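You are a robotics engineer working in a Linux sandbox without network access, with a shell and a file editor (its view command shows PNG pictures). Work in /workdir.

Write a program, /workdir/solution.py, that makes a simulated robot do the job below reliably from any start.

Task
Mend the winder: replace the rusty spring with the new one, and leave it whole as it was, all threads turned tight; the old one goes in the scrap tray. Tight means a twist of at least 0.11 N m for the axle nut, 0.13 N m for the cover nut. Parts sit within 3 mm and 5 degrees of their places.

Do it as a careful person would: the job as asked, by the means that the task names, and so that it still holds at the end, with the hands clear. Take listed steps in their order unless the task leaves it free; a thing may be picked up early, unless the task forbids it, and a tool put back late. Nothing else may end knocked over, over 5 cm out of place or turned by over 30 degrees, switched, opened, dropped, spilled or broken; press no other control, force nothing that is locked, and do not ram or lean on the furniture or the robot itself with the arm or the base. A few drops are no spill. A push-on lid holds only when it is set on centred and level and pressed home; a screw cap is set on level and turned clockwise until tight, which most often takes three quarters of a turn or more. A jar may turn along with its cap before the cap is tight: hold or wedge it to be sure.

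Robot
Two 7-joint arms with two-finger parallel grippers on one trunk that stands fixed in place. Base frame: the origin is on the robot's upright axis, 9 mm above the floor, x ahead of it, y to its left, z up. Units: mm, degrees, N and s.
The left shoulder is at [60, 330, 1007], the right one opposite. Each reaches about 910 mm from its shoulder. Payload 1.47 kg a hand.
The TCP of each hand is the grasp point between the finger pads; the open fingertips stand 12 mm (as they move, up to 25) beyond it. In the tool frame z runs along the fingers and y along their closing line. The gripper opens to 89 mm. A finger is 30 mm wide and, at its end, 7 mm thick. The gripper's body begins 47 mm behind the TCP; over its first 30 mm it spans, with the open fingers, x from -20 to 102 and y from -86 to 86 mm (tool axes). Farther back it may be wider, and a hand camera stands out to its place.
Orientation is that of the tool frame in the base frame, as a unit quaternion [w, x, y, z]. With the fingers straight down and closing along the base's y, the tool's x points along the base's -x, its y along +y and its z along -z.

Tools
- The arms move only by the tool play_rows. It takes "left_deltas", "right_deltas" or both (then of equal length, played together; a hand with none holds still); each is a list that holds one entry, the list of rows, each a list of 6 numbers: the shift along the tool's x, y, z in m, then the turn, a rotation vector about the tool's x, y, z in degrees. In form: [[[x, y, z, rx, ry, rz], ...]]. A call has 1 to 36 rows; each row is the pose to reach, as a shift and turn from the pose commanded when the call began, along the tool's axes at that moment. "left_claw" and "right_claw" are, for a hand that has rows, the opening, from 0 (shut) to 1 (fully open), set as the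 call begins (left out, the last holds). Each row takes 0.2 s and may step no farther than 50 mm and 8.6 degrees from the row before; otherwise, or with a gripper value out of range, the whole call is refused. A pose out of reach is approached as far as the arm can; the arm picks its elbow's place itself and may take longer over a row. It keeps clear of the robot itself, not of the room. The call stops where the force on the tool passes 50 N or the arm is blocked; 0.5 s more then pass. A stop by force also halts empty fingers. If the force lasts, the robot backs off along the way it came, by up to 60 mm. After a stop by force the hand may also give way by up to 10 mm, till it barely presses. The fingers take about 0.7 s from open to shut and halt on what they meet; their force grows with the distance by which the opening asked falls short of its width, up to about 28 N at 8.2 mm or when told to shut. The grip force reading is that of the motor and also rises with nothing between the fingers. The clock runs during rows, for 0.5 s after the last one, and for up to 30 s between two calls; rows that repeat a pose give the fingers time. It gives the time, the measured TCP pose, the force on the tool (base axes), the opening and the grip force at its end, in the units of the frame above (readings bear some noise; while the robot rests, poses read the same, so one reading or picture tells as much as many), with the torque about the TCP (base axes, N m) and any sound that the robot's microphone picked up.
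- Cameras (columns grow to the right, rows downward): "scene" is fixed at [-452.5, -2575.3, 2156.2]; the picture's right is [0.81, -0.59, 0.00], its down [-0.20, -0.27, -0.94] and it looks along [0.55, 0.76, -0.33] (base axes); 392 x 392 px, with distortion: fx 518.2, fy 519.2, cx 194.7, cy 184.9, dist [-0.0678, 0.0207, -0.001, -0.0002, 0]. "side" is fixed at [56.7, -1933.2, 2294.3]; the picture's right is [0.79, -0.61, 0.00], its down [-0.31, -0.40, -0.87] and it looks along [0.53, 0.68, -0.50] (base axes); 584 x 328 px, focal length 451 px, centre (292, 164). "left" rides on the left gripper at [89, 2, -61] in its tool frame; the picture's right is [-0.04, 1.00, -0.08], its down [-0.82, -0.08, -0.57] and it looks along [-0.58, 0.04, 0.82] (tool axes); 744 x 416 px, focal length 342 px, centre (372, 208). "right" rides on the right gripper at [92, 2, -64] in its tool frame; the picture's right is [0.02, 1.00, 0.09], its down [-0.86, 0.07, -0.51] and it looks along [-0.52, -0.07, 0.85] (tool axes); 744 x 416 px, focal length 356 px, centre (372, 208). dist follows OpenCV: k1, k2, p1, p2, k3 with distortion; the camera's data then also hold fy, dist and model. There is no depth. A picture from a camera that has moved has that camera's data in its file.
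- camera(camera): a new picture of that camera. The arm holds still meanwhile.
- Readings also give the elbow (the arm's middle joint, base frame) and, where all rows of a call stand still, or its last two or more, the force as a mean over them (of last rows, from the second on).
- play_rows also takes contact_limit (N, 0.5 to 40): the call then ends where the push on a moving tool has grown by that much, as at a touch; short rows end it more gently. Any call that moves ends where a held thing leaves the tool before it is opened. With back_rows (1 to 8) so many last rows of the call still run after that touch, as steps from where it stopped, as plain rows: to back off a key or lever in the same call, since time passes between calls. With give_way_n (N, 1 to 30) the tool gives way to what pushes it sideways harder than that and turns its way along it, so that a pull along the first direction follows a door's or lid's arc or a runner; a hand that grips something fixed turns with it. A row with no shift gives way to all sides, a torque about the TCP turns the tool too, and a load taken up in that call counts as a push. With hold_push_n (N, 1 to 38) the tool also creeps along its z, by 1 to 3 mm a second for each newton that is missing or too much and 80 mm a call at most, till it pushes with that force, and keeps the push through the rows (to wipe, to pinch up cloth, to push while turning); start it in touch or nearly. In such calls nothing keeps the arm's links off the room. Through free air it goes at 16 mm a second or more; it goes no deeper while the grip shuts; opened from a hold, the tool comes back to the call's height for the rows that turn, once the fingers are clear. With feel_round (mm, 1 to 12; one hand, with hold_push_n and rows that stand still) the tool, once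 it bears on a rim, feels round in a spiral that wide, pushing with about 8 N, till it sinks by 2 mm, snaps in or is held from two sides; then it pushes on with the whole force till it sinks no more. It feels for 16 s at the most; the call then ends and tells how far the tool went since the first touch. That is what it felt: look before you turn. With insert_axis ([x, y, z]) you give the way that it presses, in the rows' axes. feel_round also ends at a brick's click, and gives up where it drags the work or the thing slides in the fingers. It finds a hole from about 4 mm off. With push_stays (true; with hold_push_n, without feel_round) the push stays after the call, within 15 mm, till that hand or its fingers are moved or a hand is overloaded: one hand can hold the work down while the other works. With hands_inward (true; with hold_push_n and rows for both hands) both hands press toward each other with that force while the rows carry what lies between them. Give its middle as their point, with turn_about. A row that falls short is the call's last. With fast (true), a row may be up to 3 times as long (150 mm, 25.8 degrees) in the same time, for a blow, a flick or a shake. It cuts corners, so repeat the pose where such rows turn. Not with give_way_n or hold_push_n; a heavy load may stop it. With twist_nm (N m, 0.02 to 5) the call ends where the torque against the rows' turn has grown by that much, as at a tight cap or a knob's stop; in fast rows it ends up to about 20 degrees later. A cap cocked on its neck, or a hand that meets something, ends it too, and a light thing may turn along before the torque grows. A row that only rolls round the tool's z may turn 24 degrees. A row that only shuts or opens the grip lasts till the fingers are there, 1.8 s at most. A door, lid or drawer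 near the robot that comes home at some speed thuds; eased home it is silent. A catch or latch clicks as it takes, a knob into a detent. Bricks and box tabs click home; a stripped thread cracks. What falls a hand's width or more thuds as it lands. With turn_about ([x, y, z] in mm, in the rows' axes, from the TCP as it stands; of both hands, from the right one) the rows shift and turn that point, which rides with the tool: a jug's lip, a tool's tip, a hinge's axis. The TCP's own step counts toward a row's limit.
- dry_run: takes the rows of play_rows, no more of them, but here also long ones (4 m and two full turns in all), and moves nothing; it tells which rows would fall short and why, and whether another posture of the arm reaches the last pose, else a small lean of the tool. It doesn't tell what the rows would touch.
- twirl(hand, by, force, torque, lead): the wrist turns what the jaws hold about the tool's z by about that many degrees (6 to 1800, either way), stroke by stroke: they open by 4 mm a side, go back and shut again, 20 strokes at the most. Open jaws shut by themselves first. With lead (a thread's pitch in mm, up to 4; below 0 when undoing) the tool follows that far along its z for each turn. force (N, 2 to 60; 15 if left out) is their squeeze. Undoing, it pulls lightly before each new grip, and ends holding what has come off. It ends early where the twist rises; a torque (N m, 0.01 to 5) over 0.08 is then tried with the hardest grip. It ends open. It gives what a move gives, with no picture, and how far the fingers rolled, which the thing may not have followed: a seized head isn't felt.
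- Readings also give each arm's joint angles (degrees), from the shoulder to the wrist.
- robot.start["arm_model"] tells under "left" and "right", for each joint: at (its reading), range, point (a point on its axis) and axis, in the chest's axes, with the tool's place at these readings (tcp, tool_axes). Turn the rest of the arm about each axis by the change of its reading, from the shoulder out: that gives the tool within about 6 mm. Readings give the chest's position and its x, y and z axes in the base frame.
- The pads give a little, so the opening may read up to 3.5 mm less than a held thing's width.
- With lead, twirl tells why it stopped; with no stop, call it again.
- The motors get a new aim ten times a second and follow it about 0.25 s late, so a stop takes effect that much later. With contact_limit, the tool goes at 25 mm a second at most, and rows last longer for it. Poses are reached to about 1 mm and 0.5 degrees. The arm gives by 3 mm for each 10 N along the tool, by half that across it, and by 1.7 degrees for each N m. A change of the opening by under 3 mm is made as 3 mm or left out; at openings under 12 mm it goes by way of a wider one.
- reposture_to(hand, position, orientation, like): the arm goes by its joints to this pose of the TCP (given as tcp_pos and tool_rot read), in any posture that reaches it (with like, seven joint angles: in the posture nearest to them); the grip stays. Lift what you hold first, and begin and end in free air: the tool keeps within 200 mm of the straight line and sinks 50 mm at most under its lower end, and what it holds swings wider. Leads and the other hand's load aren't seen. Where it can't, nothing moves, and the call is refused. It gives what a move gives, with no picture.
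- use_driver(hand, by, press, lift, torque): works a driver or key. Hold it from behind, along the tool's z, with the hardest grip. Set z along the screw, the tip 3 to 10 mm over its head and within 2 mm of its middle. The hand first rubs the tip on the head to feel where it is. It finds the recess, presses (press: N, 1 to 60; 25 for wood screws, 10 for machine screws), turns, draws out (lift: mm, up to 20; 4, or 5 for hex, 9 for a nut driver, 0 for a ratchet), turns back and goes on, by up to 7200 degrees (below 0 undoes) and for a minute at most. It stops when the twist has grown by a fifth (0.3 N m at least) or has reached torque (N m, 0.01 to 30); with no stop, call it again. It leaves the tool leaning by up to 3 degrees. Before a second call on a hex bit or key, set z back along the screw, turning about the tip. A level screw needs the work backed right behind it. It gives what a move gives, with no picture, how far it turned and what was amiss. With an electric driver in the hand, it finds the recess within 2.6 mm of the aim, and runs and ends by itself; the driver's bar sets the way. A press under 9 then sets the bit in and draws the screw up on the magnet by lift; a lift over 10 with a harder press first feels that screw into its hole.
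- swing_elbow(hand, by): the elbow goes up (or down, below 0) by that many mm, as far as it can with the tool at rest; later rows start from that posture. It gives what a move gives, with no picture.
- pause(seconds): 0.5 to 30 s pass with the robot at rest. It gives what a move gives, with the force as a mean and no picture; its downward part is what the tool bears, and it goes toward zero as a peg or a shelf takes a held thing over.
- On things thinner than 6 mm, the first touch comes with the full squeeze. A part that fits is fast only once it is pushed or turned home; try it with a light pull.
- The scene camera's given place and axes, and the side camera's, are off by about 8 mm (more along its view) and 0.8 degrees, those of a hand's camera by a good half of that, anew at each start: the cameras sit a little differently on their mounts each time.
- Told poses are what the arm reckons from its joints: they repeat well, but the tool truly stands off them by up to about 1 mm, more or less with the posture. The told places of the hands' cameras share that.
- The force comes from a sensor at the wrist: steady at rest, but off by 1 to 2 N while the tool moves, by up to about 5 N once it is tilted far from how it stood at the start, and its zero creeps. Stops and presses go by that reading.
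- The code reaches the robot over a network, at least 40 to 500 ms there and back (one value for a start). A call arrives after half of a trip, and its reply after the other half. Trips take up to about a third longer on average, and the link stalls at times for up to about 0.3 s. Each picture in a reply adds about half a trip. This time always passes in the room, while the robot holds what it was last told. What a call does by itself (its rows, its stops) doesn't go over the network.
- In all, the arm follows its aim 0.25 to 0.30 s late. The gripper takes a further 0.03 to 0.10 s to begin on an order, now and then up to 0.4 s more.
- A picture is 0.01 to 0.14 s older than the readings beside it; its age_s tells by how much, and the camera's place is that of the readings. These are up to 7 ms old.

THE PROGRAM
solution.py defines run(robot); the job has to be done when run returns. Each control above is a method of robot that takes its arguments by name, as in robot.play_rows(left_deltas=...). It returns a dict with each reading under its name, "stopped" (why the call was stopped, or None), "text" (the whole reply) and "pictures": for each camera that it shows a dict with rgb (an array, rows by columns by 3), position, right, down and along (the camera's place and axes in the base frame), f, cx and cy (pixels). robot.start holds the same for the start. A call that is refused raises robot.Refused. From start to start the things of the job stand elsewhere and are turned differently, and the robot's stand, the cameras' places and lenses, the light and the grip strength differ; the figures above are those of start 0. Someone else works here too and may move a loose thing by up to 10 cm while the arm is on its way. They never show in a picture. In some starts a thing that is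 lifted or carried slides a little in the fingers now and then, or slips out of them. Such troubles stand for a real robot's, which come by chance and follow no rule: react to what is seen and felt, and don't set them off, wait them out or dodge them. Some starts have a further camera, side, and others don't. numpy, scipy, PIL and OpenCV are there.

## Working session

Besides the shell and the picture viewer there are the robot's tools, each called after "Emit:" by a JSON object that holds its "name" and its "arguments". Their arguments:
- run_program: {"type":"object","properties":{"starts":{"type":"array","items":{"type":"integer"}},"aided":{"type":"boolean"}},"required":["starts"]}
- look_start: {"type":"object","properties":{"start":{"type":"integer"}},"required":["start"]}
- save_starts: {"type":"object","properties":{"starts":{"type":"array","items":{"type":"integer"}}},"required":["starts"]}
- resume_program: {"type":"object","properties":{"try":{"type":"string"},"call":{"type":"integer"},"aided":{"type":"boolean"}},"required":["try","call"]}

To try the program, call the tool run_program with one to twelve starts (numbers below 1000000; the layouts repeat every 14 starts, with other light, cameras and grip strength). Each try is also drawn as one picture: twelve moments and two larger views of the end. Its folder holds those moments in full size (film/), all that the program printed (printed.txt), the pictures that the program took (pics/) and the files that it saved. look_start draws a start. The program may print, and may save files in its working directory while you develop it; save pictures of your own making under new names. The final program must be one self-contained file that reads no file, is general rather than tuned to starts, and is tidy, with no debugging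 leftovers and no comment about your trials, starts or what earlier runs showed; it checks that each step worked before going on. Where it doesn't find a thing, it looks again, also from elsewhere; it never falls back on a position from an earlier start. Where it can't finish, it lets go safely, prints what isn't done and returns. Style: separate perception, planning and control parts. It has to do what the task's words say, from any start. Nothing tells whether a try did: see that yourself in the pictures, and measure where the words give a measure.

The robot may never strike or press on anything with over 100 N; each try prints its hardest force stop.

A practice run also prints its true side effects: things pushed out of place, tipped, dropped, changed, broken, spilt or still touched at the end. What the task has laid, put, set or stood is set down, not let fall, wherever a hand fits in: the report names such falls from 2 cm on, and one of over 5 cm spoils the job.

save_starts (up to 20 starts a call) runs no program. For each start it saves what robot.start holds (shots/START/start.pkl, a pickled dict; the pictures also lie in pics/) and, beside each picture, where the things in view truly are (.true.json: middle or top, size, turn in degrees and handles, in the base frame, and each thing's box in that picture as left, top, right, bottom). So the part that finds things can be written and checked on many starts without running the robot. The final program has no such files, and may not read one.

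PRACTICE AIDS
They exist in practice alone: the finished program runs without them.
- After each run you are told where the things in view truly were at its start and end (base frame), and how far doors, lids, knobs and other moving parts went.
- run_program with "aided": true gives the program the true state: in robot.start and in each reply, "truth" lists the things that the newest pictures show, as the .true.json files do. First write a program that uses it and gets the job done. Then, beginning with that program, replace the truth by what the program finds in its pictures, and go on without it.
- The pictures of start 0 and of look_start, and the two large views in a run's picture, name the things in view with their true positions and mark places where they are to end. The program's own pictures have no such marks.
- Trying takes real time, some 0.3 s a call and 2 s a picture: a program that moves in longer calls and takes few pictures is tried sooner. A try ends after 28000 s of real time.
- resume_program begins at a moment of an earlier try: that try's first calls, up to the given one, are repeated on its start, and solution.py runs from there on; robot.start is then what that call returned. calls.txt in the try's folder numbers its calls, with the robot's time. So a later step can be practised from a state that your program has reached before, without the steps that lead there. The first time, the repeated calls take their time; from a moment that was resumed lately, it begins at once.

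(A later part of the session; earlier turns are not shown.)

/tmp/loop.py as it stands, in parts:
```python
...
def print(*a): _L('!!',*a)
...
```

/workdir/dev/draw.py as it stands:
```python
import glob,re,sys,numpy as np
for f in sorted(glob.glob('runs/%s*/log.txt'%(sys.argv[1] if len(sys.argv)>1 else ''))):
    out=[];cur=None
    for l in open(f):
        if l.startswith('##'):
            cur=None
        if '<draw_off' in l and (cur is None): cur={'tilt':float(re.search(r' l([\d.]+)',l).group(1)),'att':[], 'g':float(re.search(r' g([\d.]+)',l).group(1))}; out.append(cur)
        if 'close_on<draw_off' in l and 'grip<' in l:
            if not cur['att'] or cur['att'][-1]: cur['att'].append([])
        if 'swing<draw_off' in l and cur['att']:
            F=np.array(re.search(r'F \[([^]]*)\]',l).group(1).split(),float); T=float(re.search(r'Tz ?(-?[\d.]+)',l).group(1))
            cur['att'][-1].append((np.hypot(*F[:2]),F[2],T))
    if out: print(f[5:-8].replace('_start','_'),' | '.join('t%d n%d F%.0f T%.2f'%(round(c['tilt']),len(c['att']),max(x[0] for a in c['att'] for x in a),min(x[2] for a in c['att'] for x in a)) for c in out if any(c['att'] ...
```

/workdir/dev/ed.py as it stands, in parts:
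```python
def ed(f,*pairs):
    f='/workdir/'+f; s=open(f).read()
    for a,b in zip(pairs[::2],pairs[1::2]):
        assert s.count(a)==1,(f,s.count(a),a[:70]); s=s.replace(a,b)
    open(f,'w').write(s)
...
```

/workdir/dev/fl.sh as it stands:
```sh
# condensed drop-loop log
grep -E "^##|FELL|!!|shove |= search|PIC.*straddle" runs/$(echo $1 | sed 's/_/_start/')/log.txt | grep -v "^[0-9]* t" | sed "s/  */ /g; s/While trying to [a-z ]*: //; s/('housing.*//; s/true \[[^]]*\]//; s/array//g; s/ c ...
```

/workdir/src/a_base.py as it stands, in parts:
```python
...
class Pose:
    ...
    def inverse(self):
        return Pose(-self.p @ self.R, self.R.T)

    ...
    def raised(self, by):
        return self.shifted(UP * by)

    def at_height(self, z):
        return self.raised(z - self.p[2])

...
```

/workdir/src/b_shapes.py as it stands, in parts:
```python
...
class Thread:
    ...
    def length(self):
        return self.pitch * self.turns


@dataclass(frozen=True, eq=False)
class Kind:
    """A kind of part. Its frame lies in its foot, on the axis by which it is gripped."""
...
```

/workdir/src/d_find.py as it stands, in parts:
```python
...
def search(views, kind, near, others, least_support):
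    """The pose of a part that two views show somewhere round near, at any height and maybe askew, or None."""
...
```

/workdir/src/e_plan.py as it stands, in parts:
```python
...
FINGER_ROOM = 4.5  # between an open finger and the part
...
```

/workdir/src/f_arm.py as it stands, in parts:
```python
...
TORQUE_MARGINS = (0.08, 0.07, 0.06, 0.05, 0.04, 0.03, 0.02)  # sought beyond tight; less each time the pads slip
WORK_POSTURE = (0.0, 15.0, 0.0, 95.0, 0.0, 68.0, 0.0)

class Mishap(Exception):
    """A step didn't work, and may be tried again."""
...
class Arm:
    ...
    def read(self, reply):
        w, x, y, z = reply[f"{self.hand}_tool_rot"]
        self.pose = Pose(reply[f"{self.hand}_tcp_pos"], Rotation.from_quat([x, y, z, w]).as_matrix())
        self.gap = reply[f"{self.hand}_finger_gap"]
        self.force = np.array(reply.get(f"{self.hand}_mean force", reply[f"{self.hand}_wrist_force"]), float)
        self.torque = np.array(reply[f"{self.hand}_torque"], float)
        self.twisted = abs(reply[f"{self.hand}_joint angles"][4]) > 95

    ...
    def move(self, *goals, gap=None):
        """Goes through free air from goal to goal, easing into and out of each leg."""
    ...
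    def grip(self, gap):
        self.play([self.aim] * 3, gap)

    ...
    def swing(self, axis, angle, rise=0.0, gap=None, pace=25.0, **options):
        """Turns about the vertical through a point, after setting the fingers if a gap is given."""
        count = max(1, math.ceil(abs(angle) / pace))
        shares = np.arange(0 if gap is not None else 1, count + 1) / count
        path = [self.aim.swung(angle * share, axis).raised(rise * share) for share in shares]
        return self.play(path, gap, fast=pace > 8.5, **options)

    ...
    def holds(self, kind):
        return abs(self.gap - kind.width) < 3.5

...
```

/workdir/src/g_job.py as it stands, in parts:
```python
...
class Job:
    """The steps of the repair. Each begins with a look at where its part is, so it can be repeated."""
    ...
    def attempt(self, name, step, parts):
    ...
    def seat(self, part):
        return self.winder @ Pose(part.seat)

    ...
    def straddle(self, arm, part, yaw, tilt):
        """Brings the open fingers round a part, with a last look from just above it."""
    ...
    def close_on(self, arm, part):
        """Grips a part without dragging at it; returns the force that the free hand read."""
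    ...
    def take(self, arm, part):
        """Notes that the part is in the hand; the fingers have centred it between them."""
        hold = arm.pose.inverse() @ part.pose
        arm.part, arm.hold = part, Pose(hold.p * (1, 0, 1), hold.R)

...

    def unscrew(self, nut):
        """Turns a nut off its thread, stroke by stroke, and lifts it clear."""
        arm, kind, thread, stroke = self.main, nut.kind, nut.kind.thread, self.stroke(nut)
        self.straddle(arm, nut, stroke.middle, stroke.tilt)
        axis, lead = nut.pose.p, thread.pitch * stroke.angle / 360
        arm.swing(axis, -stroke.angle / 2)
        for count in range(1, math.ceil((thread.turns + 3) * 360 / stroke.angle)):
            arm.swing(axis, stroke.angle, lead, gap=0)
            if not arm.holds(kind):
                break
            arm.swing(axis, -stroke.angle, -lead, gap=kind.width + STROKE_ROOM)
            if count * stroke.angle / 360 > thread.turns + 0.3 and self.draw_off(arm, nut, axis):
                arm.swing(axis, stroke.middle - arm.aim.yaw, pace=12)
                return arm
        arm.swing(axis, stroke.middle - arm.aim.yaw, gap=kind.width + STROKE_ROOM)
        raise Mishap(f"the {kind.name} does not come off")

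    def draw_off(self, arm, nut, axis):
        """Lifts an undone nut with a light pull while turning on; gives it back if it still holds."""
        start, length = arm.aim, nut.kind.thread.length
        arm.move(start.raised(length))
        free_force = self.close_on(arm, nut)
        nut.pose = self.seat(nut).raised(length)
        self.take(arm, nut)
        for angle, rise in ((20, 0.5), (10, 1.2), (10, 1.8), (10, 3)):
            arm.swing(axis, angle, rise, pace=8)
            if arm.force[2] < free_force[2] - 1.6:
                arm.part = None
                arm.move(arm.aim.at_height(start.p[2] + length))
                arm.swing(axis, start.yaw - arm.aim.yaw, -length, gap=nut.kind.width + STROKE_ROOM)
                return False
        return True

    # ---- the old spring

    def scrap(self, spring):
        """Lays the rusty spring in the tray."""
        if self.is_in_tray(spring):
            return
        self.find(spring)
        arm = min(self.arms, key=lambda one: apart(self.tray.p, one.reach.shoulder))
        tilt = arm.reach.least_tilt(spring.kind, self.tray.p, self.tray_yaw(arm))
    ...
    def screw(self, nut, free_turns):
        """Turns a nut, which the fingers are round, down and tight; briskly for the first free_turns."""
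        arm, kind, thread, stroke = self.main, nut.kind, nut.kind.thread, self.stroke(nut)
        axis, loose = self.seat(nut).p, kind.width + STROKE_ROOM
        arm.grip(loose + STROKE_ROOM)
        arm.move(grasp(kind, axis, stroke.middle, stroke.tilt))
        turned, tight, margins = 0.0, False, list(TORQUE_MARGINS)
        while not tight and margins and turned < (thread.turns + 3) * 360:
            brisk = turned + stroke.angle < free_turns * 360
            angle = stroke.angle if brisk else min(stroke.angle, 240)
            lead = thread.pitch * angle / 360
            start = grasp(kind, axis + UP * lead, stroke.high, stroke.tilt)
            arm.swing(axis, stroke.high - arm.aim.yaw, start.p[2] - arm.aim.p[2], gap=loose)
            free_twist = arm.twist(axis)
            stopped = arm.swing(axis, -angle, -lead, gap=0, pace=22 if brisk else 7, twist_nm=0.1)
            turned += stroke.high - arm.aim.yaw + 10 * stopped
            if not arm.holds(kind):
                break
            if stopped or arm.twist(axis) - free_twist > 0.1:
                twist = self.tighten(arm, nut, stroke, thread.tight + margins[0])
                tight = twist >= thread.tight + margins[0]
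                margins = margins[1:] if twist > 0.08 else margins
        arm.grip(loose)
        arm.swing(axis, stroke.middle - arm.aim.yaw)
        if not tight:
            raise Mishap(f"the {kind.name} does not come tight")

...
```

```bash
cd /workdir && grep -A75 "press<" runs/025_start9/log.txt | sed 's/J \[[^]]*\]//; s/<screw[a-z_<]*//; s/: the force.*//' | cut -c1-170 | head -78
```

```text
66 t244 L press<put_on<install [698.5 178.9 817.9] y0.5 l0.4 g19.9 F [-0.6  0.   4.4] Tz0.00  STOP  5 : it sank and bears again, or is held from two sides; the commanded 
67 t246 L grip [698.5 178.9 817.9] y0.5 l0.4 g34.8 F [ 0.2 -0.4 -0. ] Tz0.01   
68 t247 L move [697.5 180.  818.1] y0.0 l0.4 g34.8 F [ 0.  -0.2  0.1] Tz0.00   
69 t248 L grip [697.5 180.  817.9] y0.0 l0.4 g34.8 F [ 0.2 -0.5  0. ] Tz0.00   
70 t249 L grip<close_on [697.5 180.  818. ] y0.0 l0.4 g34.8 F [ 0.2 -0.4 -0. ] Tz0.00   
71 t251 L grip<close_on [697.8 180.2 817. ] y-0.0 l0.3 g19.9 F [ 0.5 -0.3  0.1] Tz0.01   
72 t252 L swing<turn [697.6 180.  816.9] y2.9 l0.2 g19.9 F [ 0.2 -0.1  0. ] Tz0.02  STOP  3 : the torque grew by the amount asked; the commanded pose is now th 
>> turn 40 done 3 STOPPED T 0.02 F [0.  0.3 0. ]
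73 t253 L swing<turn [697.6 179.7 816.9] y6.3 l0.2 g19.9 F [ 0.3 -0.4 -0.2] Tz0.01  STOP  3 : the torque grew by the amount asked; the commanded pose is now th 
>> turn 40 done 3 STOPPED T 0.01 F [ 0.1  0.  -0.2]
74 t255 L grip<regrip [697.6 179.7 816.9] y6.3 l0.2 g34.8 F [ 0.1 -0.5 -0.2] Tz0.00   
75 t256 L move<regrip [697.6 179.7 818. ] y9.9 l0.1 g34.8 F [ 0.1 -0.3 -0.1] Tz0.01   
76 t257 L grip<close_on<regrip [697.6 179.6 817.9] y9.9 l0.2 g34.8 F [ 0.1 -0.2 -0.2] Tz0.01   
77 t259 L grip<close_on<regrip [697.6 179.6 818. ] y9.9 l0.2 g19.6 F [ 0.2 -0.2 -0.2] Tz0.00   
>> regrip
78 t260 L swing<turn [697.6 179.7 817.9] y-10.1 l0.1 g19.6 F [ 0.3 -0.2  0. ] Tz0.01   
>> turn -20 done -20  T 0.01 F [0.1 0.2 0. ]
79 t264 L swing<turn [697.7 180.  818. ] y54.8 l0.3 g19.6 F [ 0.2 -0.8 -0.1] Tz0.01   
>> turn 65 done 65  T 0.01 F [ 0.  -0.4 -0.1]
80 t266 L grip<regrip [697.7 180.  818.1] y54.8 l0.3 g34.8 F [ 0.4 -0.5 -0.3] Tz0.01   
81 t268 L move<regrip [698.  180.1 817.2] y-0.2 l0.3 g34.8 F [ 0.2 -0.8 -0.1] Tz0.00   
82 t269 L grip<close_on<regrip [698.1 180.2 817.4] y-0.1 l0.1 g34.8 F [ 0.1 -0.5 -0.2] Tz0.00   
83 t271 L grip<close_on<regrip [698.1 180.2 817.4] y-0.1 l0.1 g19.9 F [ 0.1 -0.6 -0.2] Tz0.00   
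>> regrip
84 t273 L swing<turn [698.1 180.  817.4] y40.0 l0.3 g19.9 F [ 0.1 -0.6 -0.2] Tz0.00   
>> turn 40 done 40  T -0.00 F [-0.1 -0.2 -0.2]
85 t275 L grip<regrip [698.1 180.1 817.4] y40.0 l0.3 g34.8 F [ 0.2 -0.4 -0.1] Tz0.00   
86 t276 L move<regrip [698.1 180.  817.6] y-0.2 l0.2 g34.8 F [ 0.4 -0.4 -0.3] Tz0.01   
87 t278 L grip<close_on<regrip [698.1 180.  817.6] y0.0 l0.2 g34.8 F [ 0.2 -0.4 -0.1] Tz0.00   
88 t279 L grip<close_on<regrip [698.1 180.  817.6] y0.0 l0.2 g19.9 F [ 0.3 -0.4 -0.1] Tz0.00   
>> regrip
89 t280 L swing<turn [698.1 180.  817.6] y-2.9 l0.2 g19.9 F [-0.3 -0.8  0.1] Tz0.01   
>> turn -3 done -3  T 0.01 F [-0.5 -0.4  0.1]
90 t283 L swing<turn [698.2 180.3 817.7] y50.1 l0.3 g19.9 F [-0.2 -1.3 -0.1] Tz0.00   
>> turn 53 done 53  T -0.00 F [-0.4 -0.9 -0.1]
91 t285 L grip<regrip [698.2 180.3 817.7] y49.9 l0.3 g34.8 F [ 0.  -0.6 -0. ] Tz0.00   
92 t287 L move<regrip [698.3 179.9 816.8] y0.1 l0.0 g34.8 F [ 0.  -0.6  0. ] Tz0.01   
93 t288 L grip<close_on<regrip [698.4 179.8 817. ] y0.2 l0.0 g34.8 F [ 0.3 -0.5  0.2] Tz0.00   
94 t290 L grip<close_on<regrip [698.4 179.8 817. ] y0.2 l0.0 g19.9 F [ 0.2 -0.4  0.3] Tz0.00   
>> regrip
95 t291 L swing<turn [698.4 180.3 817. ] y-6.0 l0.0 g19.9 F [ 0.4 -0.4  0. ] Tz0.01   
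>> turn -6 done -6  T 0.01 F [0.2 0.  0. ]
96 t294 L swing<turn [698.4 180.3 817.1] y50.1 l0.1 g19.9 F [-0.1 -0.3 -0.1] Tz0.00   
>> turn 56 done 56  T -0.00 F [-0.3  0.1 -0.1]
97 t296 L grip<regrip [698.5 180.3 817.1] y50.1 l0.1 g34.8 F [-0.1 -0.3  0.1] Tz0.01   
98 t298 L move<regrip [698.1 180.1 817.2] y-0.1 l0.4 g34.8 F [ 0.  -0.6  0.3] Tz0.00   
99 t299 L grip<close_on<regrip [698.2 180.3 817.3] y0.1 l0.3 g34.8 F [ 0.  -0.5  0. ] Tz0.00   
100 t301 L grip<close_on<regrip [698.2 180.3 817.3] y0.1 l0.3 g19.6 F [ 0.1 -0.6  0. ] Tz0.00   
>> regrip
101 t302 L swing<turn [698.2 180.4 817.3] y-11.9 l0.4 g19.6 F [ 0.3 -0.8 -0.1] Tz-0.02   
>> turn -12 done -12  T -0.02 F [ 0.1 -0.4 -0.1]
102 t305 L swing<turn [698.1 180.4 817.4] y50.2 l0.2 g19.6 F [ 0.3 -0.7  0. ] Tz0.00   
>> turn 62 done 62  T -0.00 F [ 0.1 -0.3  0. ]
103 t307 L grip<regrip [698.1 180.4 817.4] y50.2 l0.2 g34.8 F [ 0.2 -0.3 -0.2] Tz-0.01   
104 t309 L move<regrip [698.4 180.6 816.9] y0.3 l0.3 g34.8 F [ 0.4 -0.5  0. ] Tz0.01   
105 t310 L grip<close_on<regrip [698.4 180.3 817.1] y0.3 l0.3 g34.8 F [ 0.3 -0.4  0. ] Tz0.00   
106 t312 L grip<close_on<regrip [698.4 180.3 817. ] y0.3 l0.3 g19.6 F [ 0.4 -0.4  0. ] Tz0.01   
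>> regrip
107 t313 L swing<turn [698.3 180.  817. ] y-24.8 l0.1 g19.6 F [ 0.4 -0.4  0.4] Tz0.01   
>> turn -25 done -25  T 0.01 F [0.2 0.  0.4]
108 t315 L swing<turn [698.2 179.6 817. ] y-13.0 l0.1 g19.6 F [-0.1 -0.6  0. ] Tz0.01  STOP  4 : the torque grew by the amount asked; the commanded pose is now th 
>> turn 75 done 12 STOPPED T 0.01 F [-0.3 -0.2  0. ]
109 t316 L grip<regrip [698.2 179.7 817. ] y-13.0 l0.1 g34.8 F [ 0.  -0.3  0. ] Tz0.00   
110 t318 L move<regrip [698.2 179.7 817.3] y-0.1 l0.0 g34.8 F [ 0.1 -0.5 -0.2] Tz0.00   
111 t319 L grip<close_on<regrip [698.2 179.8 817.2] y-0.2 l0.0 g34.8 F [ 0.  -0.5 -0. ] Tz0.00   
112 t321 L grip<close_on<regrip [698.2 179.8 817.2] y-0.2 l0.0 g19.9 F [-0.1 -0.5 -0. ] Tz0.00   
>> regrip
113 t322 L screw<put_on<install [698.2 179.8 817.2] y-0.2 l0.0 g19.9 F [-0.1 -0.6  0. ] Tz0.01   
>> pull [698.2 179.8 817.2] [-0.2 -0.1  0. ]
114 t324 L screw<put_on<install [698.8 179.7 821. ] y-0.2 l0.2 g19.9 F [ 0.6 -0.6 -0.2] Tz0.01   
>> pull [698.8 179.7 821. ] [ 0.5 -0.2 -0.2]
115 t326 L screw<put_on<install [698.2 179.9 819.1] y-0.2 l0.0 g19.9 F [ 0.3 -0.1 -0.2] Tz0.01   
>> pull [698.2 179.9 819.1] [ 0.1  0.3 -0.2]
116 t328 L screw<put_on<install [698.2 179.9 819.1] y-0.2 l0.0 g19.9 F [ 0.3 -0.1 -0.2] Tz0.01   
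>> pull [698.2 179.9 819.1] [ 0.1  0.3 -0.2]
117 t329 L screw<put_on<install [698.2 179.9 819.1] y-0.2 l0.0 g19.9 F [ 0.3 -0.1 -0.2] Tz0.00   
```

```bash
cd /workdir && cat > dev/draw2.py <<'E'
import glob,re,sys,numpy as np
np.set_printoptions(precision=1,suppress=True,linewidth=200)
rows=[]
for f in sorted(glob.glob('runs/%s*/log.txt'%(sys.argv[1] if len(sys.argv)>1 else '0'))):
    att=None
    for l in open(f):
        if '<draw_off' not in l or ' F [' not in l: continue
        F=np.array(re.search(r'F \[([^]]*)\]',l).group(1).split(),float); g=float(re.search(r' g([\d.]+)',l).group(1)); t=float(re.search(r' l([\d.]+)',l).group(1))
        if 'grip<close_on' in l and g>25.5: att=dict(f=f[5:-8],t=t,F0=F,d=[]); rows.append(att)
        if 'swing<draw_off' in l and g<25 and att: att['d'].append(F-att['F0'])
ok=[r for r in rows if len(r['d'])==4]
D=np.array([r['d'] for r in ok]); print(len(ok))
for k in range(4): print(k,'Fz',np.sort(D[:,k,2])[:14],'lat',np.sort(np.hypot(D[:,k,0],D[:,k,1]))[-10:])
for r in ok:
    if r['d'][3][2]<-.6: print(r['f'],r['t'],np.array(r['d'])[:,2])
print('failed'); 
for r in rows:
    if 0<len(r['d'])<4: print(round(r['t']),np.array(r['d'])[:,2],end='; ')
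E
python dev/draw2.py
```

```text
107
0 Fz [-0.4 -0.4 -0.3 -0.3 -0.3 -0.3 -0.3 -0.3 -0.2 -0.2 -0.2 -0.2 -0.2 -0.2] lat [1.1 1.5 2.4 2.4 2.5 3.2 3.4 4.5 4.9 5.3]
1 Fz [-1.3 -1.3 -1.2 -1.  -0.7 -0.7 -0.7 -0.6 -0.5 -0.5 -0.4 -0.4 -0.4 -0.4] lat [1.4 1.8 2.  2.3 2.6 2.8 4.  4.6 5.8 6.6]
2 Fz [-1.6 -1.5 -1.5 -1.4 -1.  -0.9 -0.6 -0.5 -0.5 -0.5 -0.5 -0.5 -0.5 -0.5] lat [0.8 0.9 0.9 0.9 1.8 2.1 3.7 5.3 6.8 8.6]
3 Fz [-3.7 -1.7 -1.4 -1.4 -1.  -0.9 -0.8 -0.6 -0.6 -0.6 -0.6 -0.5 -0.5 -0.5] lat [0.8 0.9 0.9 0.9 1.1 1.9 3.9 4.  5.5 5.8]
012_start13 25.0 [-0.2 -0.1 -0.3 -0.6]
014_start1 30.1 [-0.2 -0.3 -0.5 -0.9]
014_start10 19.7 [ 0.  -0.6 -0.2 -1. ]
014_start4 25.0 [ 0.1  0.   0.  -0.6]
014_start9 35.0 [-0.1 -0.7 -0.9 -1.4]
021_start21 0.3 [ 0.  -0.3 -0.2 -0.6]
022_start9 35.0 [ 0.1 -0.7 -1.4 -3.7]
022_start9 35.1 [ 0.2 -1.2 -1.5 -1.4]
023_start9 34.9 [-0.1 -1.3 -1.5 -1.7]
023_start9 35.1 [-0.3 -1.3 -1.6 -0.8]
failed
0 [-0.3 -4.3]; 0 [-0.8 -1.3 -4. ]; 0 [ 0.2 -1.9]; 25 [ 0.4 -2.9]; 0 [-0.3 -3.2]; 30 [-0.1 -1.9]; 0 [-0.5 -1.4 -5.9]; 0 [-0.1 -3. ]; 0 [-0.3 -4. ]; 0 [-1.2 -3.8]; 0 [ 0.  -2.4]; 0 [-0.2 -1.5 -3.7]; 25 [ 0.3 -1.6 -4.2]; 35 [ 0.2 -2.5]; 35 [ 0.3 -1.8]; 25 [-0.1 -1.1 -3.1]; 0 [ 0.  -2.2]; 0 [ 0.  -1.6 -5.1]; 0 [ 0.2 -1.9]; 0 [ 0.  -2.9]; 25 [-0.7 -2.5]; 0 [-0.8 -2.1]; 35 [ 0.1 -1.4 -2.5]; 35 [ 0.  -2.5]; 0 [-0.4 -1.8]; 0 [-1.5 -2.5]; 30 [-0.8 -1.8]; 0 [-1.  -1.2 -3.6]; 0 [-0.5 -1.6 -3.9]; 25 [ 0.4 -1.4 -2.9]; 35 [ 0.1 -2.5]; 35 [-0.2 -1.8]; 35 [ 0.  -1.6]; 35 [ 0.2 -1.7]; 35 [ 0.1 -2.6]; 35 [ 0.3 -1.9]; 
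```

```bash
cd /workdir && cat dev/ed.py && python - <<'E'
exec(open('dev/ed.py').read())
s=open('src/g_job.py').read()
a=s.index('    def unscrew(self, nut):'); b=s.index('    # ---- the old spring')
s=s[:a]+'''    def unscrew(self, nut):
        """Turns a nut off its thread, stroke by stroke, and lifts it clear."""
        arm, kind, thread, stroke = self.main, nut.kind, nut.kind.thread, self.stroke(nut)
        self.straddle(arm, nut, stroke.middle, stroke.tilt)
        pivot, height = arm.aim.inverse() @ nut.pose.p, arm.aim.p[2]
        for count in range(1, math.ceil((thread.turns + 3) * 360 / stroke.angle)):
            axis = arm.aim @ pivot
            arm.swing(axis, stroke.low - arm.aim.yaw, height - arm.aim.p[2], gap=kind.width + 2 * FINGER_ROOM)
            if count * stroke.angle / 360 < thread.turns + 0.3:
                arm.swing(axis, stroke.angle, thread.lead(stroke.angle), gap=0)
            elif self.draw_off(arm, nut, axis, stroke):
                arm.swing(axis, stroke.middle - arm.aim.yaw, 8, pace=12)
                return arm
            if not arm.holds(kind):
                break
        arm.swing(axis, stroke.middle - arm.aim.yaw, gap=kind.width + 2 * FINGER_ROOM)
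        raise Mishap(f"the {kind.name} does not come off")

    def draw_off(self, arm, nut, axis, stroke):
        """Makes a stroke that ends with a light pull; tells whether the nut came away.

        A nut that jams at the start of its thread is turned in a little, which frees it for the next stroke.
        """
        thread, loose = nut.kind.thread, nut.kind.width + 2 * FINGER_ROOM
        height = arm.aim.p[2] + thread.length
        arm.swing(axis, stroke.angle - 50, thread.lead(stroke.angle - 50), gap=0, twist_nm=JAM_TORQUE)
        arm.grip(loose)
        arm.move(arm.aim.at_height(height))
        free_force = self.close_on(arm, nut)
        nut.pose = self.seat(nut).raised(thread.length)
        self.take(arm, nut)
        for angle, rise in ((20, 0.5), (10, 1.2), (10, 1.8), (10, 3)):
            jammed = arm.swing(axis, angle, rise, pace=8, twist_nm=JAM_TORQUE)
            if jammed or arm.force[2] < free_force[2] - 1.6:
                break
        else:
            return True
        arm.part = None
        arm.move(arm.aim.at_height(height))
        if jammed:
            arm.swing(axis, stroke.middle - arm.aim.yaw, gap=loose)
            arm.grip(0)
            arm.swing(axis, -30)
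        return False

'''+s[b:]
s=s.replace("lead = thread.pitch * angle / 360","lead = thread.lead(angle)")
open('src/g_job.py','w').write(s)
s=open('src/b_shapes.py').read()
s=s.replace('''        return self.pitch * self.turns
''','''        return self.pitch * self.turns

    def lead(self, angle):
        return self.pitch * angle / 360
''')
open('src/b_shapes.py','w').write(s)
s=open('src/f_arm.py').read()
s=s.replace('''WORK_POSTURE =''','''JAM_TORQUE = 0.15
WORK_POSTURE =''')
open('src/f_arm.py','w').write(s)
E
cat > /tmp/exp.py <<'E'
# unscrew/screw cycles of the far nut and the near nut
_S['tmax']=3000
def _mend(j):
    j.attempt('survey',j.survey,())
    for p in j.nuts: j.attempt('take off',j.remove,(p,))
    for k in range(3):
        j.attempt('fit',j.install,(j.nuts[1],)); j.attempt('take off',j.remove,(j.nuts[1],))
    for p in j.stack[2:4]: j.attempt('take off',j.remove,(p,))
    return []
Job.mend=_mend
E
sh dev/build.sh /tmp/exp.py; for r in 0 4 7 11; do echo "== $r"; sh dev/fl.sh 023_$r 3000 | grep FAILURE | cut -c1-1100; done
```

```text
def ed(f,*pairs):
    f='/workdir/'+f; s=open(f).read()
    for a,b in zip(pairs[::2],pairs[1::2]):
        assert s.count(a)==1,(f,s.count(a),a[:70]); s=s.replace(a,b)
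    open(f,'w').write(s)
def edf(f,name,new):
    """replace a whole def (method or function)"""
    import re
    f='/workdir/'+f; s=open(f).read(); m=re.search(r'^( *)def %s\('%name,s,re.M); assert m,name
    ind=len(m.group(1)); rest=s[m.end():]; e=re.search(r'\n\n+(?= {0,%d}\S)|\n*\Z'%ind,rest)
    new=new.strip('\n')
    s=s[:m.start()]+new+rest[e.start():] if new else s[:m.start()]+rest[e.end():]
    open(f,'w').write(s)
1962 solution.py
== 0
## 9 drop cover nut call 163 ; FELL cover nut 0 [-19.3 -31.4 39. ] ; = search cover nut [702.7 165.9 775.3] y0.5 l0.0  y-24 tilt 0 ERR [0.7 -0.1 0.3] ; shove plan_freeing (([702.7, 165.9, 812. ]), 'y30 l0', ([-43.5, -11.6, 0. ])) ;!! the fingers had no room round the cover nut. ;(none x22)  = search cover nut [678.7 132.9 744.5] y70.2 l88.7  y-73 tilt 90 ERR [6.7 1.9 5.5] ; shove plan_righting None ; shove plan_righting None ;!! the cover nut lay on its side. ;(none x8)  = search cover nut [663.6 128.4 745.2] y-53.9 l88.6  y-73 tilt 90 ERR [-8.4 -2.6 6.2] ; shove plan_righting None ; shove plan_righting None ;!! the cover nut lay on its side. ;(none x8)  = search cover nut [678.2 133. 744.8] y102.2 l88.8  y-73 tilt 90 ERR [6.2 2. 5.8] ; shove plan_righting None ; shove plan_righting None ;!! the cover nut lay on its side. ;(none x8)  = search cover nut [678.3 132.9 745.2] y-67.8 l89.3  y-73 tilt 90 ERR [6.3 1.9 6.2] ; shove plan_righting None ; shove plan_righting None ;!! the cover nut lay on its side. ;(none x8)  = search cover nut [678.4 132.9 744.9] y86.2 l89.3  y-73 tilt 90 ERR 
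## 14 drop axle nut call 426 ; FELL axle nut 90 [45.8 -37.1 9.3] ;(none x2)  = search axle nut [694.5 52.5 760.1] y-46.5 l69.5  y-101 tilt 90 ERR [-3.5 -48.5 14.6] ; shove plan_righting None ; shove plan_righting None ;!! the axle nut lay on its side. ; = search axle nut [693.2 101.7 748.5] y73.6 l89.5  y-101 tilt 90 ERR [-4.8 0.7 3. ] ; shove plan_righting None ; shove plan_righting None ;!! the axle nut lay on its side. ;(none x2)  = search axle nut [693.8 101.5 751.3] y-104.8 l89.8  y-101 tilt 90 ERR [-4.2 0.5 5.8] ; shove plan_righting None ; shove plan_righting None ;!! the axle nut lay on its side. ;(none x2)  = search axle nut [694.3 101.6 752.8] y-84.9 l88.4  y-101 tilt 90 ERR [-3.7 0.6 7.3] ; shove plan_righting None ; shove plan_righting None ;!! the axle nut lay on its side. ; = search axle nut [682. 60.6 751.5] y116.5 l75.7  y-101 tilt 90 ERR [-16. -40.4 6. ] ; shove plan_righting None ; shove plan_righting None ;!! the axle nut lay on its side. ;(none x4)  = search axle nut [694. 101.8 750.2] y81.9 l89.4  y-101 tilt 90 ERR [-4. 0.8 4.7] ; shove plan_righting None ; shove
## 23 drop rusty spring call 607 ; FELL rusty spring 90 [11.3 -12.8 21.8] ;(none x43) !! FAILURE the rusty spring is nowhere to be seen ;!! The winder is mended and the rusty spring is in the scrap tray. ;
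== 4
## 4 drop cover nut call 95 ; FELL cover nut 90 [28.5 -64.3 2.7] ; = search cover nut [650.2 91.2 750.6] y75.8 l89.5  y75 tilt 90 ERR [-5.8 1.2 6.6] ; shove plan_righting None ; shove plan_righting None ;!! the cover nut lay on its side. ; = search cover nut [649.9 91. 751.1] y91.7 l85.6  y75 tilt 90 ERR [-6.1 1. 7.1] ; shove plan_righting None ; shove plan_righting None ;!! the cover nut lay on its side. ; = search cover nut [650.1 91.1 751. ] y81.7 l87.0  y75 tilt 90 ERR [-5.9 1.1 7. ] ; shove plan_righting None ; shove plan_righting None ;!! the cover nut lay on its side. ; = search cover nut [649.9 91.1 751.3] y85.8 l85.7  y75 tilt 90 ERR [-6.1 1.1 7.3] ; shove plan_righting None ; shove plan_righting None ;!! the cover nut lay on its side. ; = search cover nut [650.1 90.9 749.8] y-118.5 l88.0  y75 tilt 90 ERR [-5.9 0.9 5.8] ; shove plan_righting None ; shove plan_righting None ;!! the cover nut lay on its side. ; = search cover nut [650.1 91. 750.6] y-113.4 l88.6  y75 tilt 90 ERR [-5.9 1. 6.6] ; shove plan_righting None ; shove plan_righting None ;!! the cover nut lay on its sid
## 11 drop axle nut call 307 ; FELL axle nut 90 [46.2 -32.1 8.7] ;(none x2)  = search axle nut [764.1 171.3 755.5] y55.5 l67.6  y9 tilt 90 ERR [75.1 100.3 5. ] ; shove plan_righting None ; shove plan_righting None ;!! the axle nut lay on its side. ;(none x2)  = search axle nut [765.7 171.8 747. ] y154.7 l86.0  y9 tilt 90 ERR [76.7 100.8 -3.5] ; shove plan_righting None ; shove plan_righting None ;!! the axle nut lay on its side. ;(none x6)  = search axle nut [773.5 28.8 753.2] y105.3 l81.6  y9 tilt 90 ERR [84.5 -42.2 2.7] ; shove plan_righting None ; shove plan_righting None ;!! the axle nut lay on its side. ;(none x2)  = search axle nut [686. 31.9 766.9] y177.3 l58.0  y9 tilt 90 ERR [-3.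 -39.1 16.4] ; shove plan_righting (([654.4, 47.4, 792.9]), 'y-135 l15', ([29.7, -29.7, 0. ])) ;!! the axle nut lay on its side. ;(none x2)  = search axle nut [689.2 66.9 756.3] y66.1 l75.9  y9 tilt 90 ERR [0.2 -4.1 5.8] ; shove plan_righting None ; shove plan_righting None ;!! the axle nut lay on its side. ;(none x2)  = search axle nut [689.3 66.1 757.3] y134.7 l82.3  y9 tilt 90 ERR [0.3 -4.9 6.8] ;
== 7
## 6 drop cover nut call 154 ; FELL cover nut 90 [-86.9 -10.9 4.5] ; = search cover nut [683.2 165.5 748.8] y22.7 l89.2  y-177 tilt 90 ERR [-0.8 -6.5 3.8] ; shove plan_righting (([697.8, 197.5, 780.3]), 'y-30 l0', ([-21. , -36.4, 0. ])) ;!! the cover nut lay on its side. ; = search cover nut [668.4 141.8 748.8] y174.0 l89.9  y175 tilt 90 ERR [-1.6 -6.2 3.8] ; shove plan_righting None ; shove plan_righting None ;!! the cover nut lay on its side. ; = search cover nut [668.6 142. 750.3] y42.2 l88.9  y175 tilt 90 ERR [-1.4 -6. 5.3] ; shove plan_righting None ; shove plan_righting None ;!! the cover nut lay on its side. ; = search cover nut [668.6 141.9 749.2] y163.4 l88.9  y175 tilt 90 ERR [-1.4 -6.1 4.2] ; shove plan_righting None ; shove plan_righting None ;!! the cover nut lay on its side. ; = search cover nut [668.8 142. 750. ] y28.8 l88.3  y175 tilt 90 ERR [-1.2 -6. 5. ] ; shove plan_righting None ; shove plan_righting None ;!! the cover nut lay on its side. ; = search cover nut [668.7 141.7 749.4] y167.5 l88.8  y175 tilt 90 ERR [-1.3 -6.3 4.4] ; shove plan_righting None ; shove pla
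## 35 drop rusty spring call 812 ; FELL rusty spring 64 [-25.5 -29.7 23.1] ;(none x43) !! FAILURE the rusty spring is nowhere to be seen ;!! The winder is mended and the rusty spring is in the scrap tray. ;
== 11
## 22 drop axle nut call 519 ; FELL axle nut 86 [-26.4 -48.6 21.6] ;(none x6)  = search axle nut [680.7 156. 775.9] y-99.3 l89.0  y-103 tilt 86 ERR [6.7 -2. 2.4] ; shove plan_righting None ; shove plan_righting None ;!! the axle nut lay on its side. ;(none x6)  = search axle nut [679.9 155.2 778.1] y-109.8 l87.1  y-103 tilt 86 ERR [5.9 -2.8 4.6] ; shove plan_righting None ; shove plan_righting None ;!! the axle nut lay on its side. ;(none x6)  = search axle nut [679.9 155.6 778.5] y80.5 l86.9  y-103 tilt 86 ERR [5.9 -2.4 5. ] ; shove plan_righting None ; shove plan_righting None ;!! the axle nut lay on its side. ;(none x6)  = search axle nut [680.3 155.7 779.9] y145.8 l87.5  y-103 tilt 86 ERR [6.3 -2.3 6.4] ; shove plan_righting None ; shove plan_righting None ;!! the axle nut lay on its side. ;(none x2)  = search axle nut [684.4 30.5 757.2] y-61.7 l67.1  y-103 tilt 86 ERR [10.4 -127.5 -16.3] ; shove plan_righting None ; shove plan_righting None ;!! the axle nut lay on its side. ;(none x10)  = search axle nut [684. 35.8 763.1] y92.4 l83.6  y-103 tilt 86 ERR [10. -122.2 -10.4] ; shove
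```

Emit:
{"name": "run_program", "arguments": {"starts": [9,23,37,1,6,0], "aided": true}}

```text
start 9: the program ran to its end; ended at 1611 s after 819 calls; force stops 0; side effects: none; picture: runs/026_start9/film.png
truly, at the start (base frame, mm): new spring middle [624.0, 75.0, 752.0], turned -121.0 degrees; winder cover middle [745.0, 123.0, 784.0], turned -83.0 degrees; cover nut middle [697.0, 180.0, 792.0], turned 61.0 degrees; cover nut middle [793.0, 66.0, 791.0], turned 52.0 degrees; winder scrap top [744.0, -140.0, 750.0], turned 168.0 degrees; winder work board middle [705.0, 118.0, 743.0], turned -83.0 degrees; winder housing middle [745.0, 123.0, 771.0], turned -83.0 degrees
truly, at the end (base frame, mm): new spring middle [625.0, 71.0, 752.0], turned -121.0 degrees; strap reel middle [744.0, 140.0, 775.0], turned -89.0 degrees; guide roller middle [722.0, 65.0, 762.0], turned -91.0 degrees; guide roller middle [754.0, 69.0, 762.0], turned -88.0 degrees; winder cover middle [710.0, 294.0, 767.0], turned -91.0 degrees; axle nut middle [617.0, 303.0, 751.0], turned -52.0 degrees; cover nut middle [609.0, 251.0, 752.0], turned -156.0 degrees; cover nut middle [626.0, -80.0, 752.0], turned 144.0 degrees; winder scrap top [744.0, -145.0, 750.0], turned 167.0 degrees; winder work board middle [707.0, 114.0, 743.0], turned -83.0 degrees; winder housing middle [747.0, 118.0, 771.0], turned -83.0 degrees; scrap tray middle [744.0, -145.0, 758.0], turned 167.0 degrees; shutter winder leaflet middle [1028.0, 114.0, 864.0], turned -78.0 degrees
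[t1611 c819] The winder is mended and the rusty spring is in the scrap tray.

start 23: the program ran to its end; ended at 1610 s after 716 calls; force stops 0; side effects: none; picture: runs/026_start23/film.png
truly, at the start (base frame, mm): new spring middle [624.0, 75.0, 752.0], turned -121.0 degrees; winder cover middle [745.0, 123.0, 784.0], turned -83.0 degrees; cover nut middle [697.0, 180.0, 792.0], turned 61.0 degrees; cover nut middle [793.0, 66.0, 791.0], turned 52.0 degrees; winder scrap top [744.0, -140.0, 750.0], turned 168.0 degrees; scrap tray middle [744.0, -140.0, 758.0], turned 168.0 degrees; winder work board middle [705.0, 118.0, 743.0], turned -83.0 degrees
truly, at the end (base frame, mm): new spring middle [623.0, 74.0, 752.0], turned -121.0 degrees; strap reel middle [741.0, 144.0, 775.0], turned -82.0 degrees; guide roller middle [720.0, 68.0, 762.0], turned -90.0 degrees; guide roller middle [752.0, 72.0, 762.0], turned -88.0 degrees; winder cover middle [706.0, 297.0, 767.0], turned -90.0 degrees; axle nut middle [614.0, 307.0, 751.0], turned -53.0 degrees; cover nut middle [607.0, 257.0, 752.0], turned -157.0 degrees; cover nut middle [627.0, -82.0, 752.0], turned 120.0 degrees; winder scrap top [743.0, -141.0, 750.0], turned 168.0 degrees; winder work board middle [705.0, 117.0, 743.0], turned -83.0 degrees; winder housing middle [744.0, 122.0, 771.0], turned -83.0 degrees; scrap tray middle [743.0, -141.0, 758.0], turned 168.0 degrees
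[t1610 c716] The winder is mended and the rusty spring is in the scrap tray.

start 37: the program ran to its end; ended at 1319 s after 659 calls; force stops 0; side effects: none; picture: runs/026_start37/film.png
truly, at the start (base frame, mm): new spring middle [624.0, 75.0, 752.0], turned -121.0 degrees; winder cover middle [745.0, 123.0, 784.0], turned -83.0 degrees; cover nut middle [697.0, 180.0, 792.0], turned 61.0 degrees; cover nut middle [793.0, 66.0, 791.0], turned 52.0 degrees; winder scrap top [744.0, -140.0, 750.0], turned 168.0 degrees; scrap tray middle [744.0, -140.0, 758.0], turned 168.0 degrees
truly, at the end (base frame, mm): new spring middle [624.0, 74.0, 752.0], turned -121.0 degrees; strap reel middle [742.0, 143.0, 775.0], turned -85.0 degrees; guide roller middle [721.0, 68.0, 762.0], turned -89.0 degrees; guide roller middle [753.0, 72.0, 762.0], turned -87.0 degrees; winder cover middle [722.0, 297.0, 767.0], turned -91.0 degrees; axle nut middle [628.0, 304.0, 751.0], turned -52.0 degrees; cover nut middle [611.0, 255.0, 752.0], turned -156.0 degrees; cover nut middle [626.0, -81.0, 752.0], turned 167.0 degrees; winder scrap top [744.0, -141.0, 750.0], turned 168.0 degrees; winder work board middle [705.0, 117.0, 743.0], turned -83.0 degrees; winder housing middle [745.0, 121.0, 771.0], turned -83.0 degrees; scrap tray middle [744.0, -141.0, 758.0], turned 168.0 degrees; shutter winder leaflet middle [1028.0, 114.0, 864.0], turned -78.0 degrees
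[t1319 c659] The winder is mended and the rusty spring is in the scrap tray.

start 1: the program ran to its end; ended at 1264 s after 658 calls; force stops 0; side effects: none; picture: runs/026_start1/film.png
truly, at the start (base frame, mm): new spring middle [654.0, -69.0, 758.0], turned -44.0 degrees; winder cover middle [730.0, 93.0, 789.0], turned -88.0 degrees; cover nut middle [687.0, 154.0, 797.0], turned -88.0 degrees; cover nut middle [773.0, 33.0, 797.0], turned -88.0 degrees; winder scrap top [719.0, -176.0, 756.0], turned -83.0 degrees; scrap tray middle [719.0, -176.0, 764.0], turned -83.0 degrees; winder work board middle [690.0, 92.0, 749.0], turned -88.0 degrees; winder housing middle [730.0, 93.0, 777.0], turned -88.0 degrees
truly, at the end (base frame, mm): new spring middle [653.0, -70.0, 758.0], turned -45.0 degrees; strap reel middle [729.0, 113.0, 781.0], turned -91.0 degrees; guide roller middle [702.0, 40.0, 768.0], turned -92.0 degrees; guide roller middle [734.0, 41.0, 768.0], turned -89.0 degrees; winder cover middle [731.0, 267.0, 773.0], turned -89.0 degrees; axle nut middle [636.0, 238.0, 757.0], turned 7.0 degrees; cover nut middle [598.0, 207.0, 758.0], turned -17.0 degrees; cover nut middle [585.0, -74.0, 758.0], turned 76.0 degrees; winder scrap top [718.0, -178.0, 756.0], turned -83.0 degrees; winder work board middle [690.0, 90.0, 749.0], turned -88.0 degrees; winder housing middle [730.0, 91.0, 777.0], turned -88.0 degrees; scrap tray middle [718.0, -178.0, 764.0], turned -83.0 degrees; shutter winder leaflet middle [1001.0, 84.0, 869.0], turned -84.0 degrees
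[t1264 c658] The winder is mended and the rusty spring is in the scrap tray.

start 6: the program ran to its end; ended at 1439 s after 658 calls; force stops 0; side effects: none; picture: runs/026_start6/film.png
truly, at the start (base frame, mm): new spring middle [645.0, 82.0, 744.0], turned 133.0 degrees; winder cover middle [737.0, 119.0, 775.0], turned -87.0 degrees; cover nut middle [692.0, 178.0, 783.0], turned -87.0 degrees; cover nut middle [782.0, 59.0, 784.0], turned -8.0 degrees; winder scrap top [756.0, -132.0, 742.0], turned -88.0 degrees; winder work board middle [697.0, 116.0, 735.0], turned -87.0 degrees; winder housing middle [737.0, 119.0, 763.0], turned -87.0 degrees
truly, at the end (base frame, mm): new spring middle [645.0, 83.0, 744.0], turned 133.0 degrees; strap reel middle [734.0, 142.0, 767.0], turned -83.0 degrees; guide roller middle [709.0, 68.0, 754.0], turned -91.0 degrees; guide roller middle [741.0, 70.0, 754.0], turned -90.0 degrees; winder cover middle [717.0, 296.0, 759.0], turned -87.0 degrees; axle nut middle [622.0, 303.0, 743.0], turned 8.0 degrees; cover nut middle [607.0, 255.0, 744.0], turned -27.0 degrees; cover nut middle [602.0, 39.0, 744.0], turned -154.0 degrees; winder scrap top [756.0, -131.0, 742.0], turned -88.0 degrees; winder work board middle [697.0, 117.0, 735.0], turned -87.0 degrees; winder housing middle [736.0, 120.0, 763.0], turned -86.0 degrees; scrap tray middle [756.0, -131.0, 750.0], turned -88.0 degrees; shutter winder leaflet middle [1018.0, 131.0, 855.0], turned -85.0 degrees
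[t1439 c658] The winder is mended and the rusty spring is in the scrap tray.

start 0: the program ran to its end; ended at 1256 s after 617 calls; force stops 0; side effects: none; picture: runs/026_start0/film.png
truly, at the start (base frame, mm): new spring middle [815.0, -34.0, 742.0], turned -58.0 degrees; winder cover middle [734.0, 125.0, 773.0], turned -88.0 degrees; cover nut middle [691.0, 186.0, 781.0], turned -88.0 degrees; cover nut middle [776.0, 64.0, 781.0], turned 180.0 degrees; winder scrap top [733.0, -119.0, 740.0], turned 111.0 degrees; winder work board middle [694.0, 124.0, 733.0], turned -88.0 degrees; winder housing middle [734.0, 125.0, 761.0], turned -88.0 degrees; scrap tray middle [733.0, -119.0, 748.0], turned 111.0 degrees
truly, at the end (base frame, mm): new spring middle [815.0, -34.0, 742.0], turned -58.0 degrees; strap reel middle [732.0, 148.0, 765.0], turned -88.0 degrees; guide roller middle [705.0, 76.0, 752.0], turned -91.0 degrees; guide roller middle [736.0, 77.0, 752.0], turned -90.0 degrees; winder cover middle [734.0, 302.0, 757.0], turned -88.0 degrees; axle nut middle [637.0, 270.0, 741.0], turned -75.0 degrees; cover nut middle [601.0, 241.0, 742.0], turned -16.0 degrees; cover nut middle [606.0, 55.0, 742.0], turned -4.0 degrees; winder scrap top [733.0, -119.0, 740.0], turned 111.0 degrees; winder work board middle [693.0, 125.0, 733.0], turned -88.0 degrees; winder housing middle [733.0, 127.0, 761.0], turned -88.0 degrees; scrap tray middle [733.0, -119.0, 748.0], turned 111.0 degrees; shutter winder leaflet middle [1007.0, 113.0, 853.0], turned -89.0 degrees
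[t1256 c617] The winder is mended and the rusty spring is in the scrap tray.
```

```bash
cd /workdir && python dev/draw.py 026; grep -c "draw_off.*torque grew" runs/026*/log.txt; grep '!!' runs/026*/log.txt | cut -c1-150; grep -h -E "housing'.*, [1-9][0-9]*\)" runs/026*/log.txt | head; python - <<'E'
import glob,re,numpy as np
for f in sorted(glob.glob('/workdir/runs/026*/log.txt')):
    for l in open(f):
        m=re.search(r' F \[([^]]*)\]',l)
        if m and np.linalg.norm(np.array(m.group(1).split(),float)[:2])>6.5: print(f[14:25],re.sub(r'J \[.*?\]','',l)[:130].strip())
E
```

```text
026_0 t0 n2 F1 T-0.01 | t25 n1 F1 T-0.02 | t25 n3 F3 T-0.03 | t25 n3 F2 T0.00 | t25 n2 F3 T-0.03 | t0 n1 F1 T0.02
026_1 t0 n2 F0 T-0.01 | t30 n3 F1 T0.02 | t30 n3 F3 T0.04 | t30 n2 F2 T0.04 | t30 n5 F3 T0.05 | t0 n1 F1 T0.02
026_23 t0 n1 F0 T-0.01 | t30 n2 F6 T-0.03 | t30 n2 F3 T-0.04 | t35 n3 F2 T-0.06 | t30 n3 F2 T-0.05 | t0 n1 F1 T0.01
026_37 t0 n1 F0 T0.00 | t30 n1 F2 T-0.04 | t31 n4 F2 T-0.02 | t30 n3 F3 T-0.04 | t30 n3 F1 T-0.05 | t0 n1 F0 T-0.01
026_6 t0 n2 F1 T-0.02 | t30 n1 F1 T0.04 | t25 n2 F3 T0.02 | t25 n3 F3 T0.00 | t25 n3 F4 T-0.04 | t0 n1 F1 T-0.02
026_9 t0 n1 F0 T0.00 | t36 n4 F3 T-0.02 | t35 n6 F3 T-0.01 | t35 n5 F4 T0.01 | t35 n5 F3 T0.00 | t0 n1 F2 T-0.01
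runs/026_start0/log.txt:0
runs/026_start1/log.txt:0
runs/026_start23/log.txt:0
runs/026_start37/log.txt:0
runs/026_start6/log.txt:0
runs/026_start9/log.txt:0
runs/026_start0/log.txt:!! The winder is mended and the rusty spring is in the scrap tray.
runs/026_start1/log.txt:!! The winder is mended and the rusty spring is in the scrap tray.
runs/026_start23/log.txt:!! The winder is mended and the rusty spring is in the scrap tray.
runs/026_start37/log.txt:!! The winder is mended and the rusty spring is in the scrap tray.
runs/026_start6/log.txt:!! The winder is mended and the rusty spring is in the scrap tray.
runs/026_start9/log.txt:!! The winder is mended and the rusty spring is in the scrap tray.
026_start23 525 t1166 L swing<screw<put_on [790.6  68.4 816.2] y-75.4 l35.0 g18.9 F [ 5.1 -4.5  1.8] Tz0.02
```

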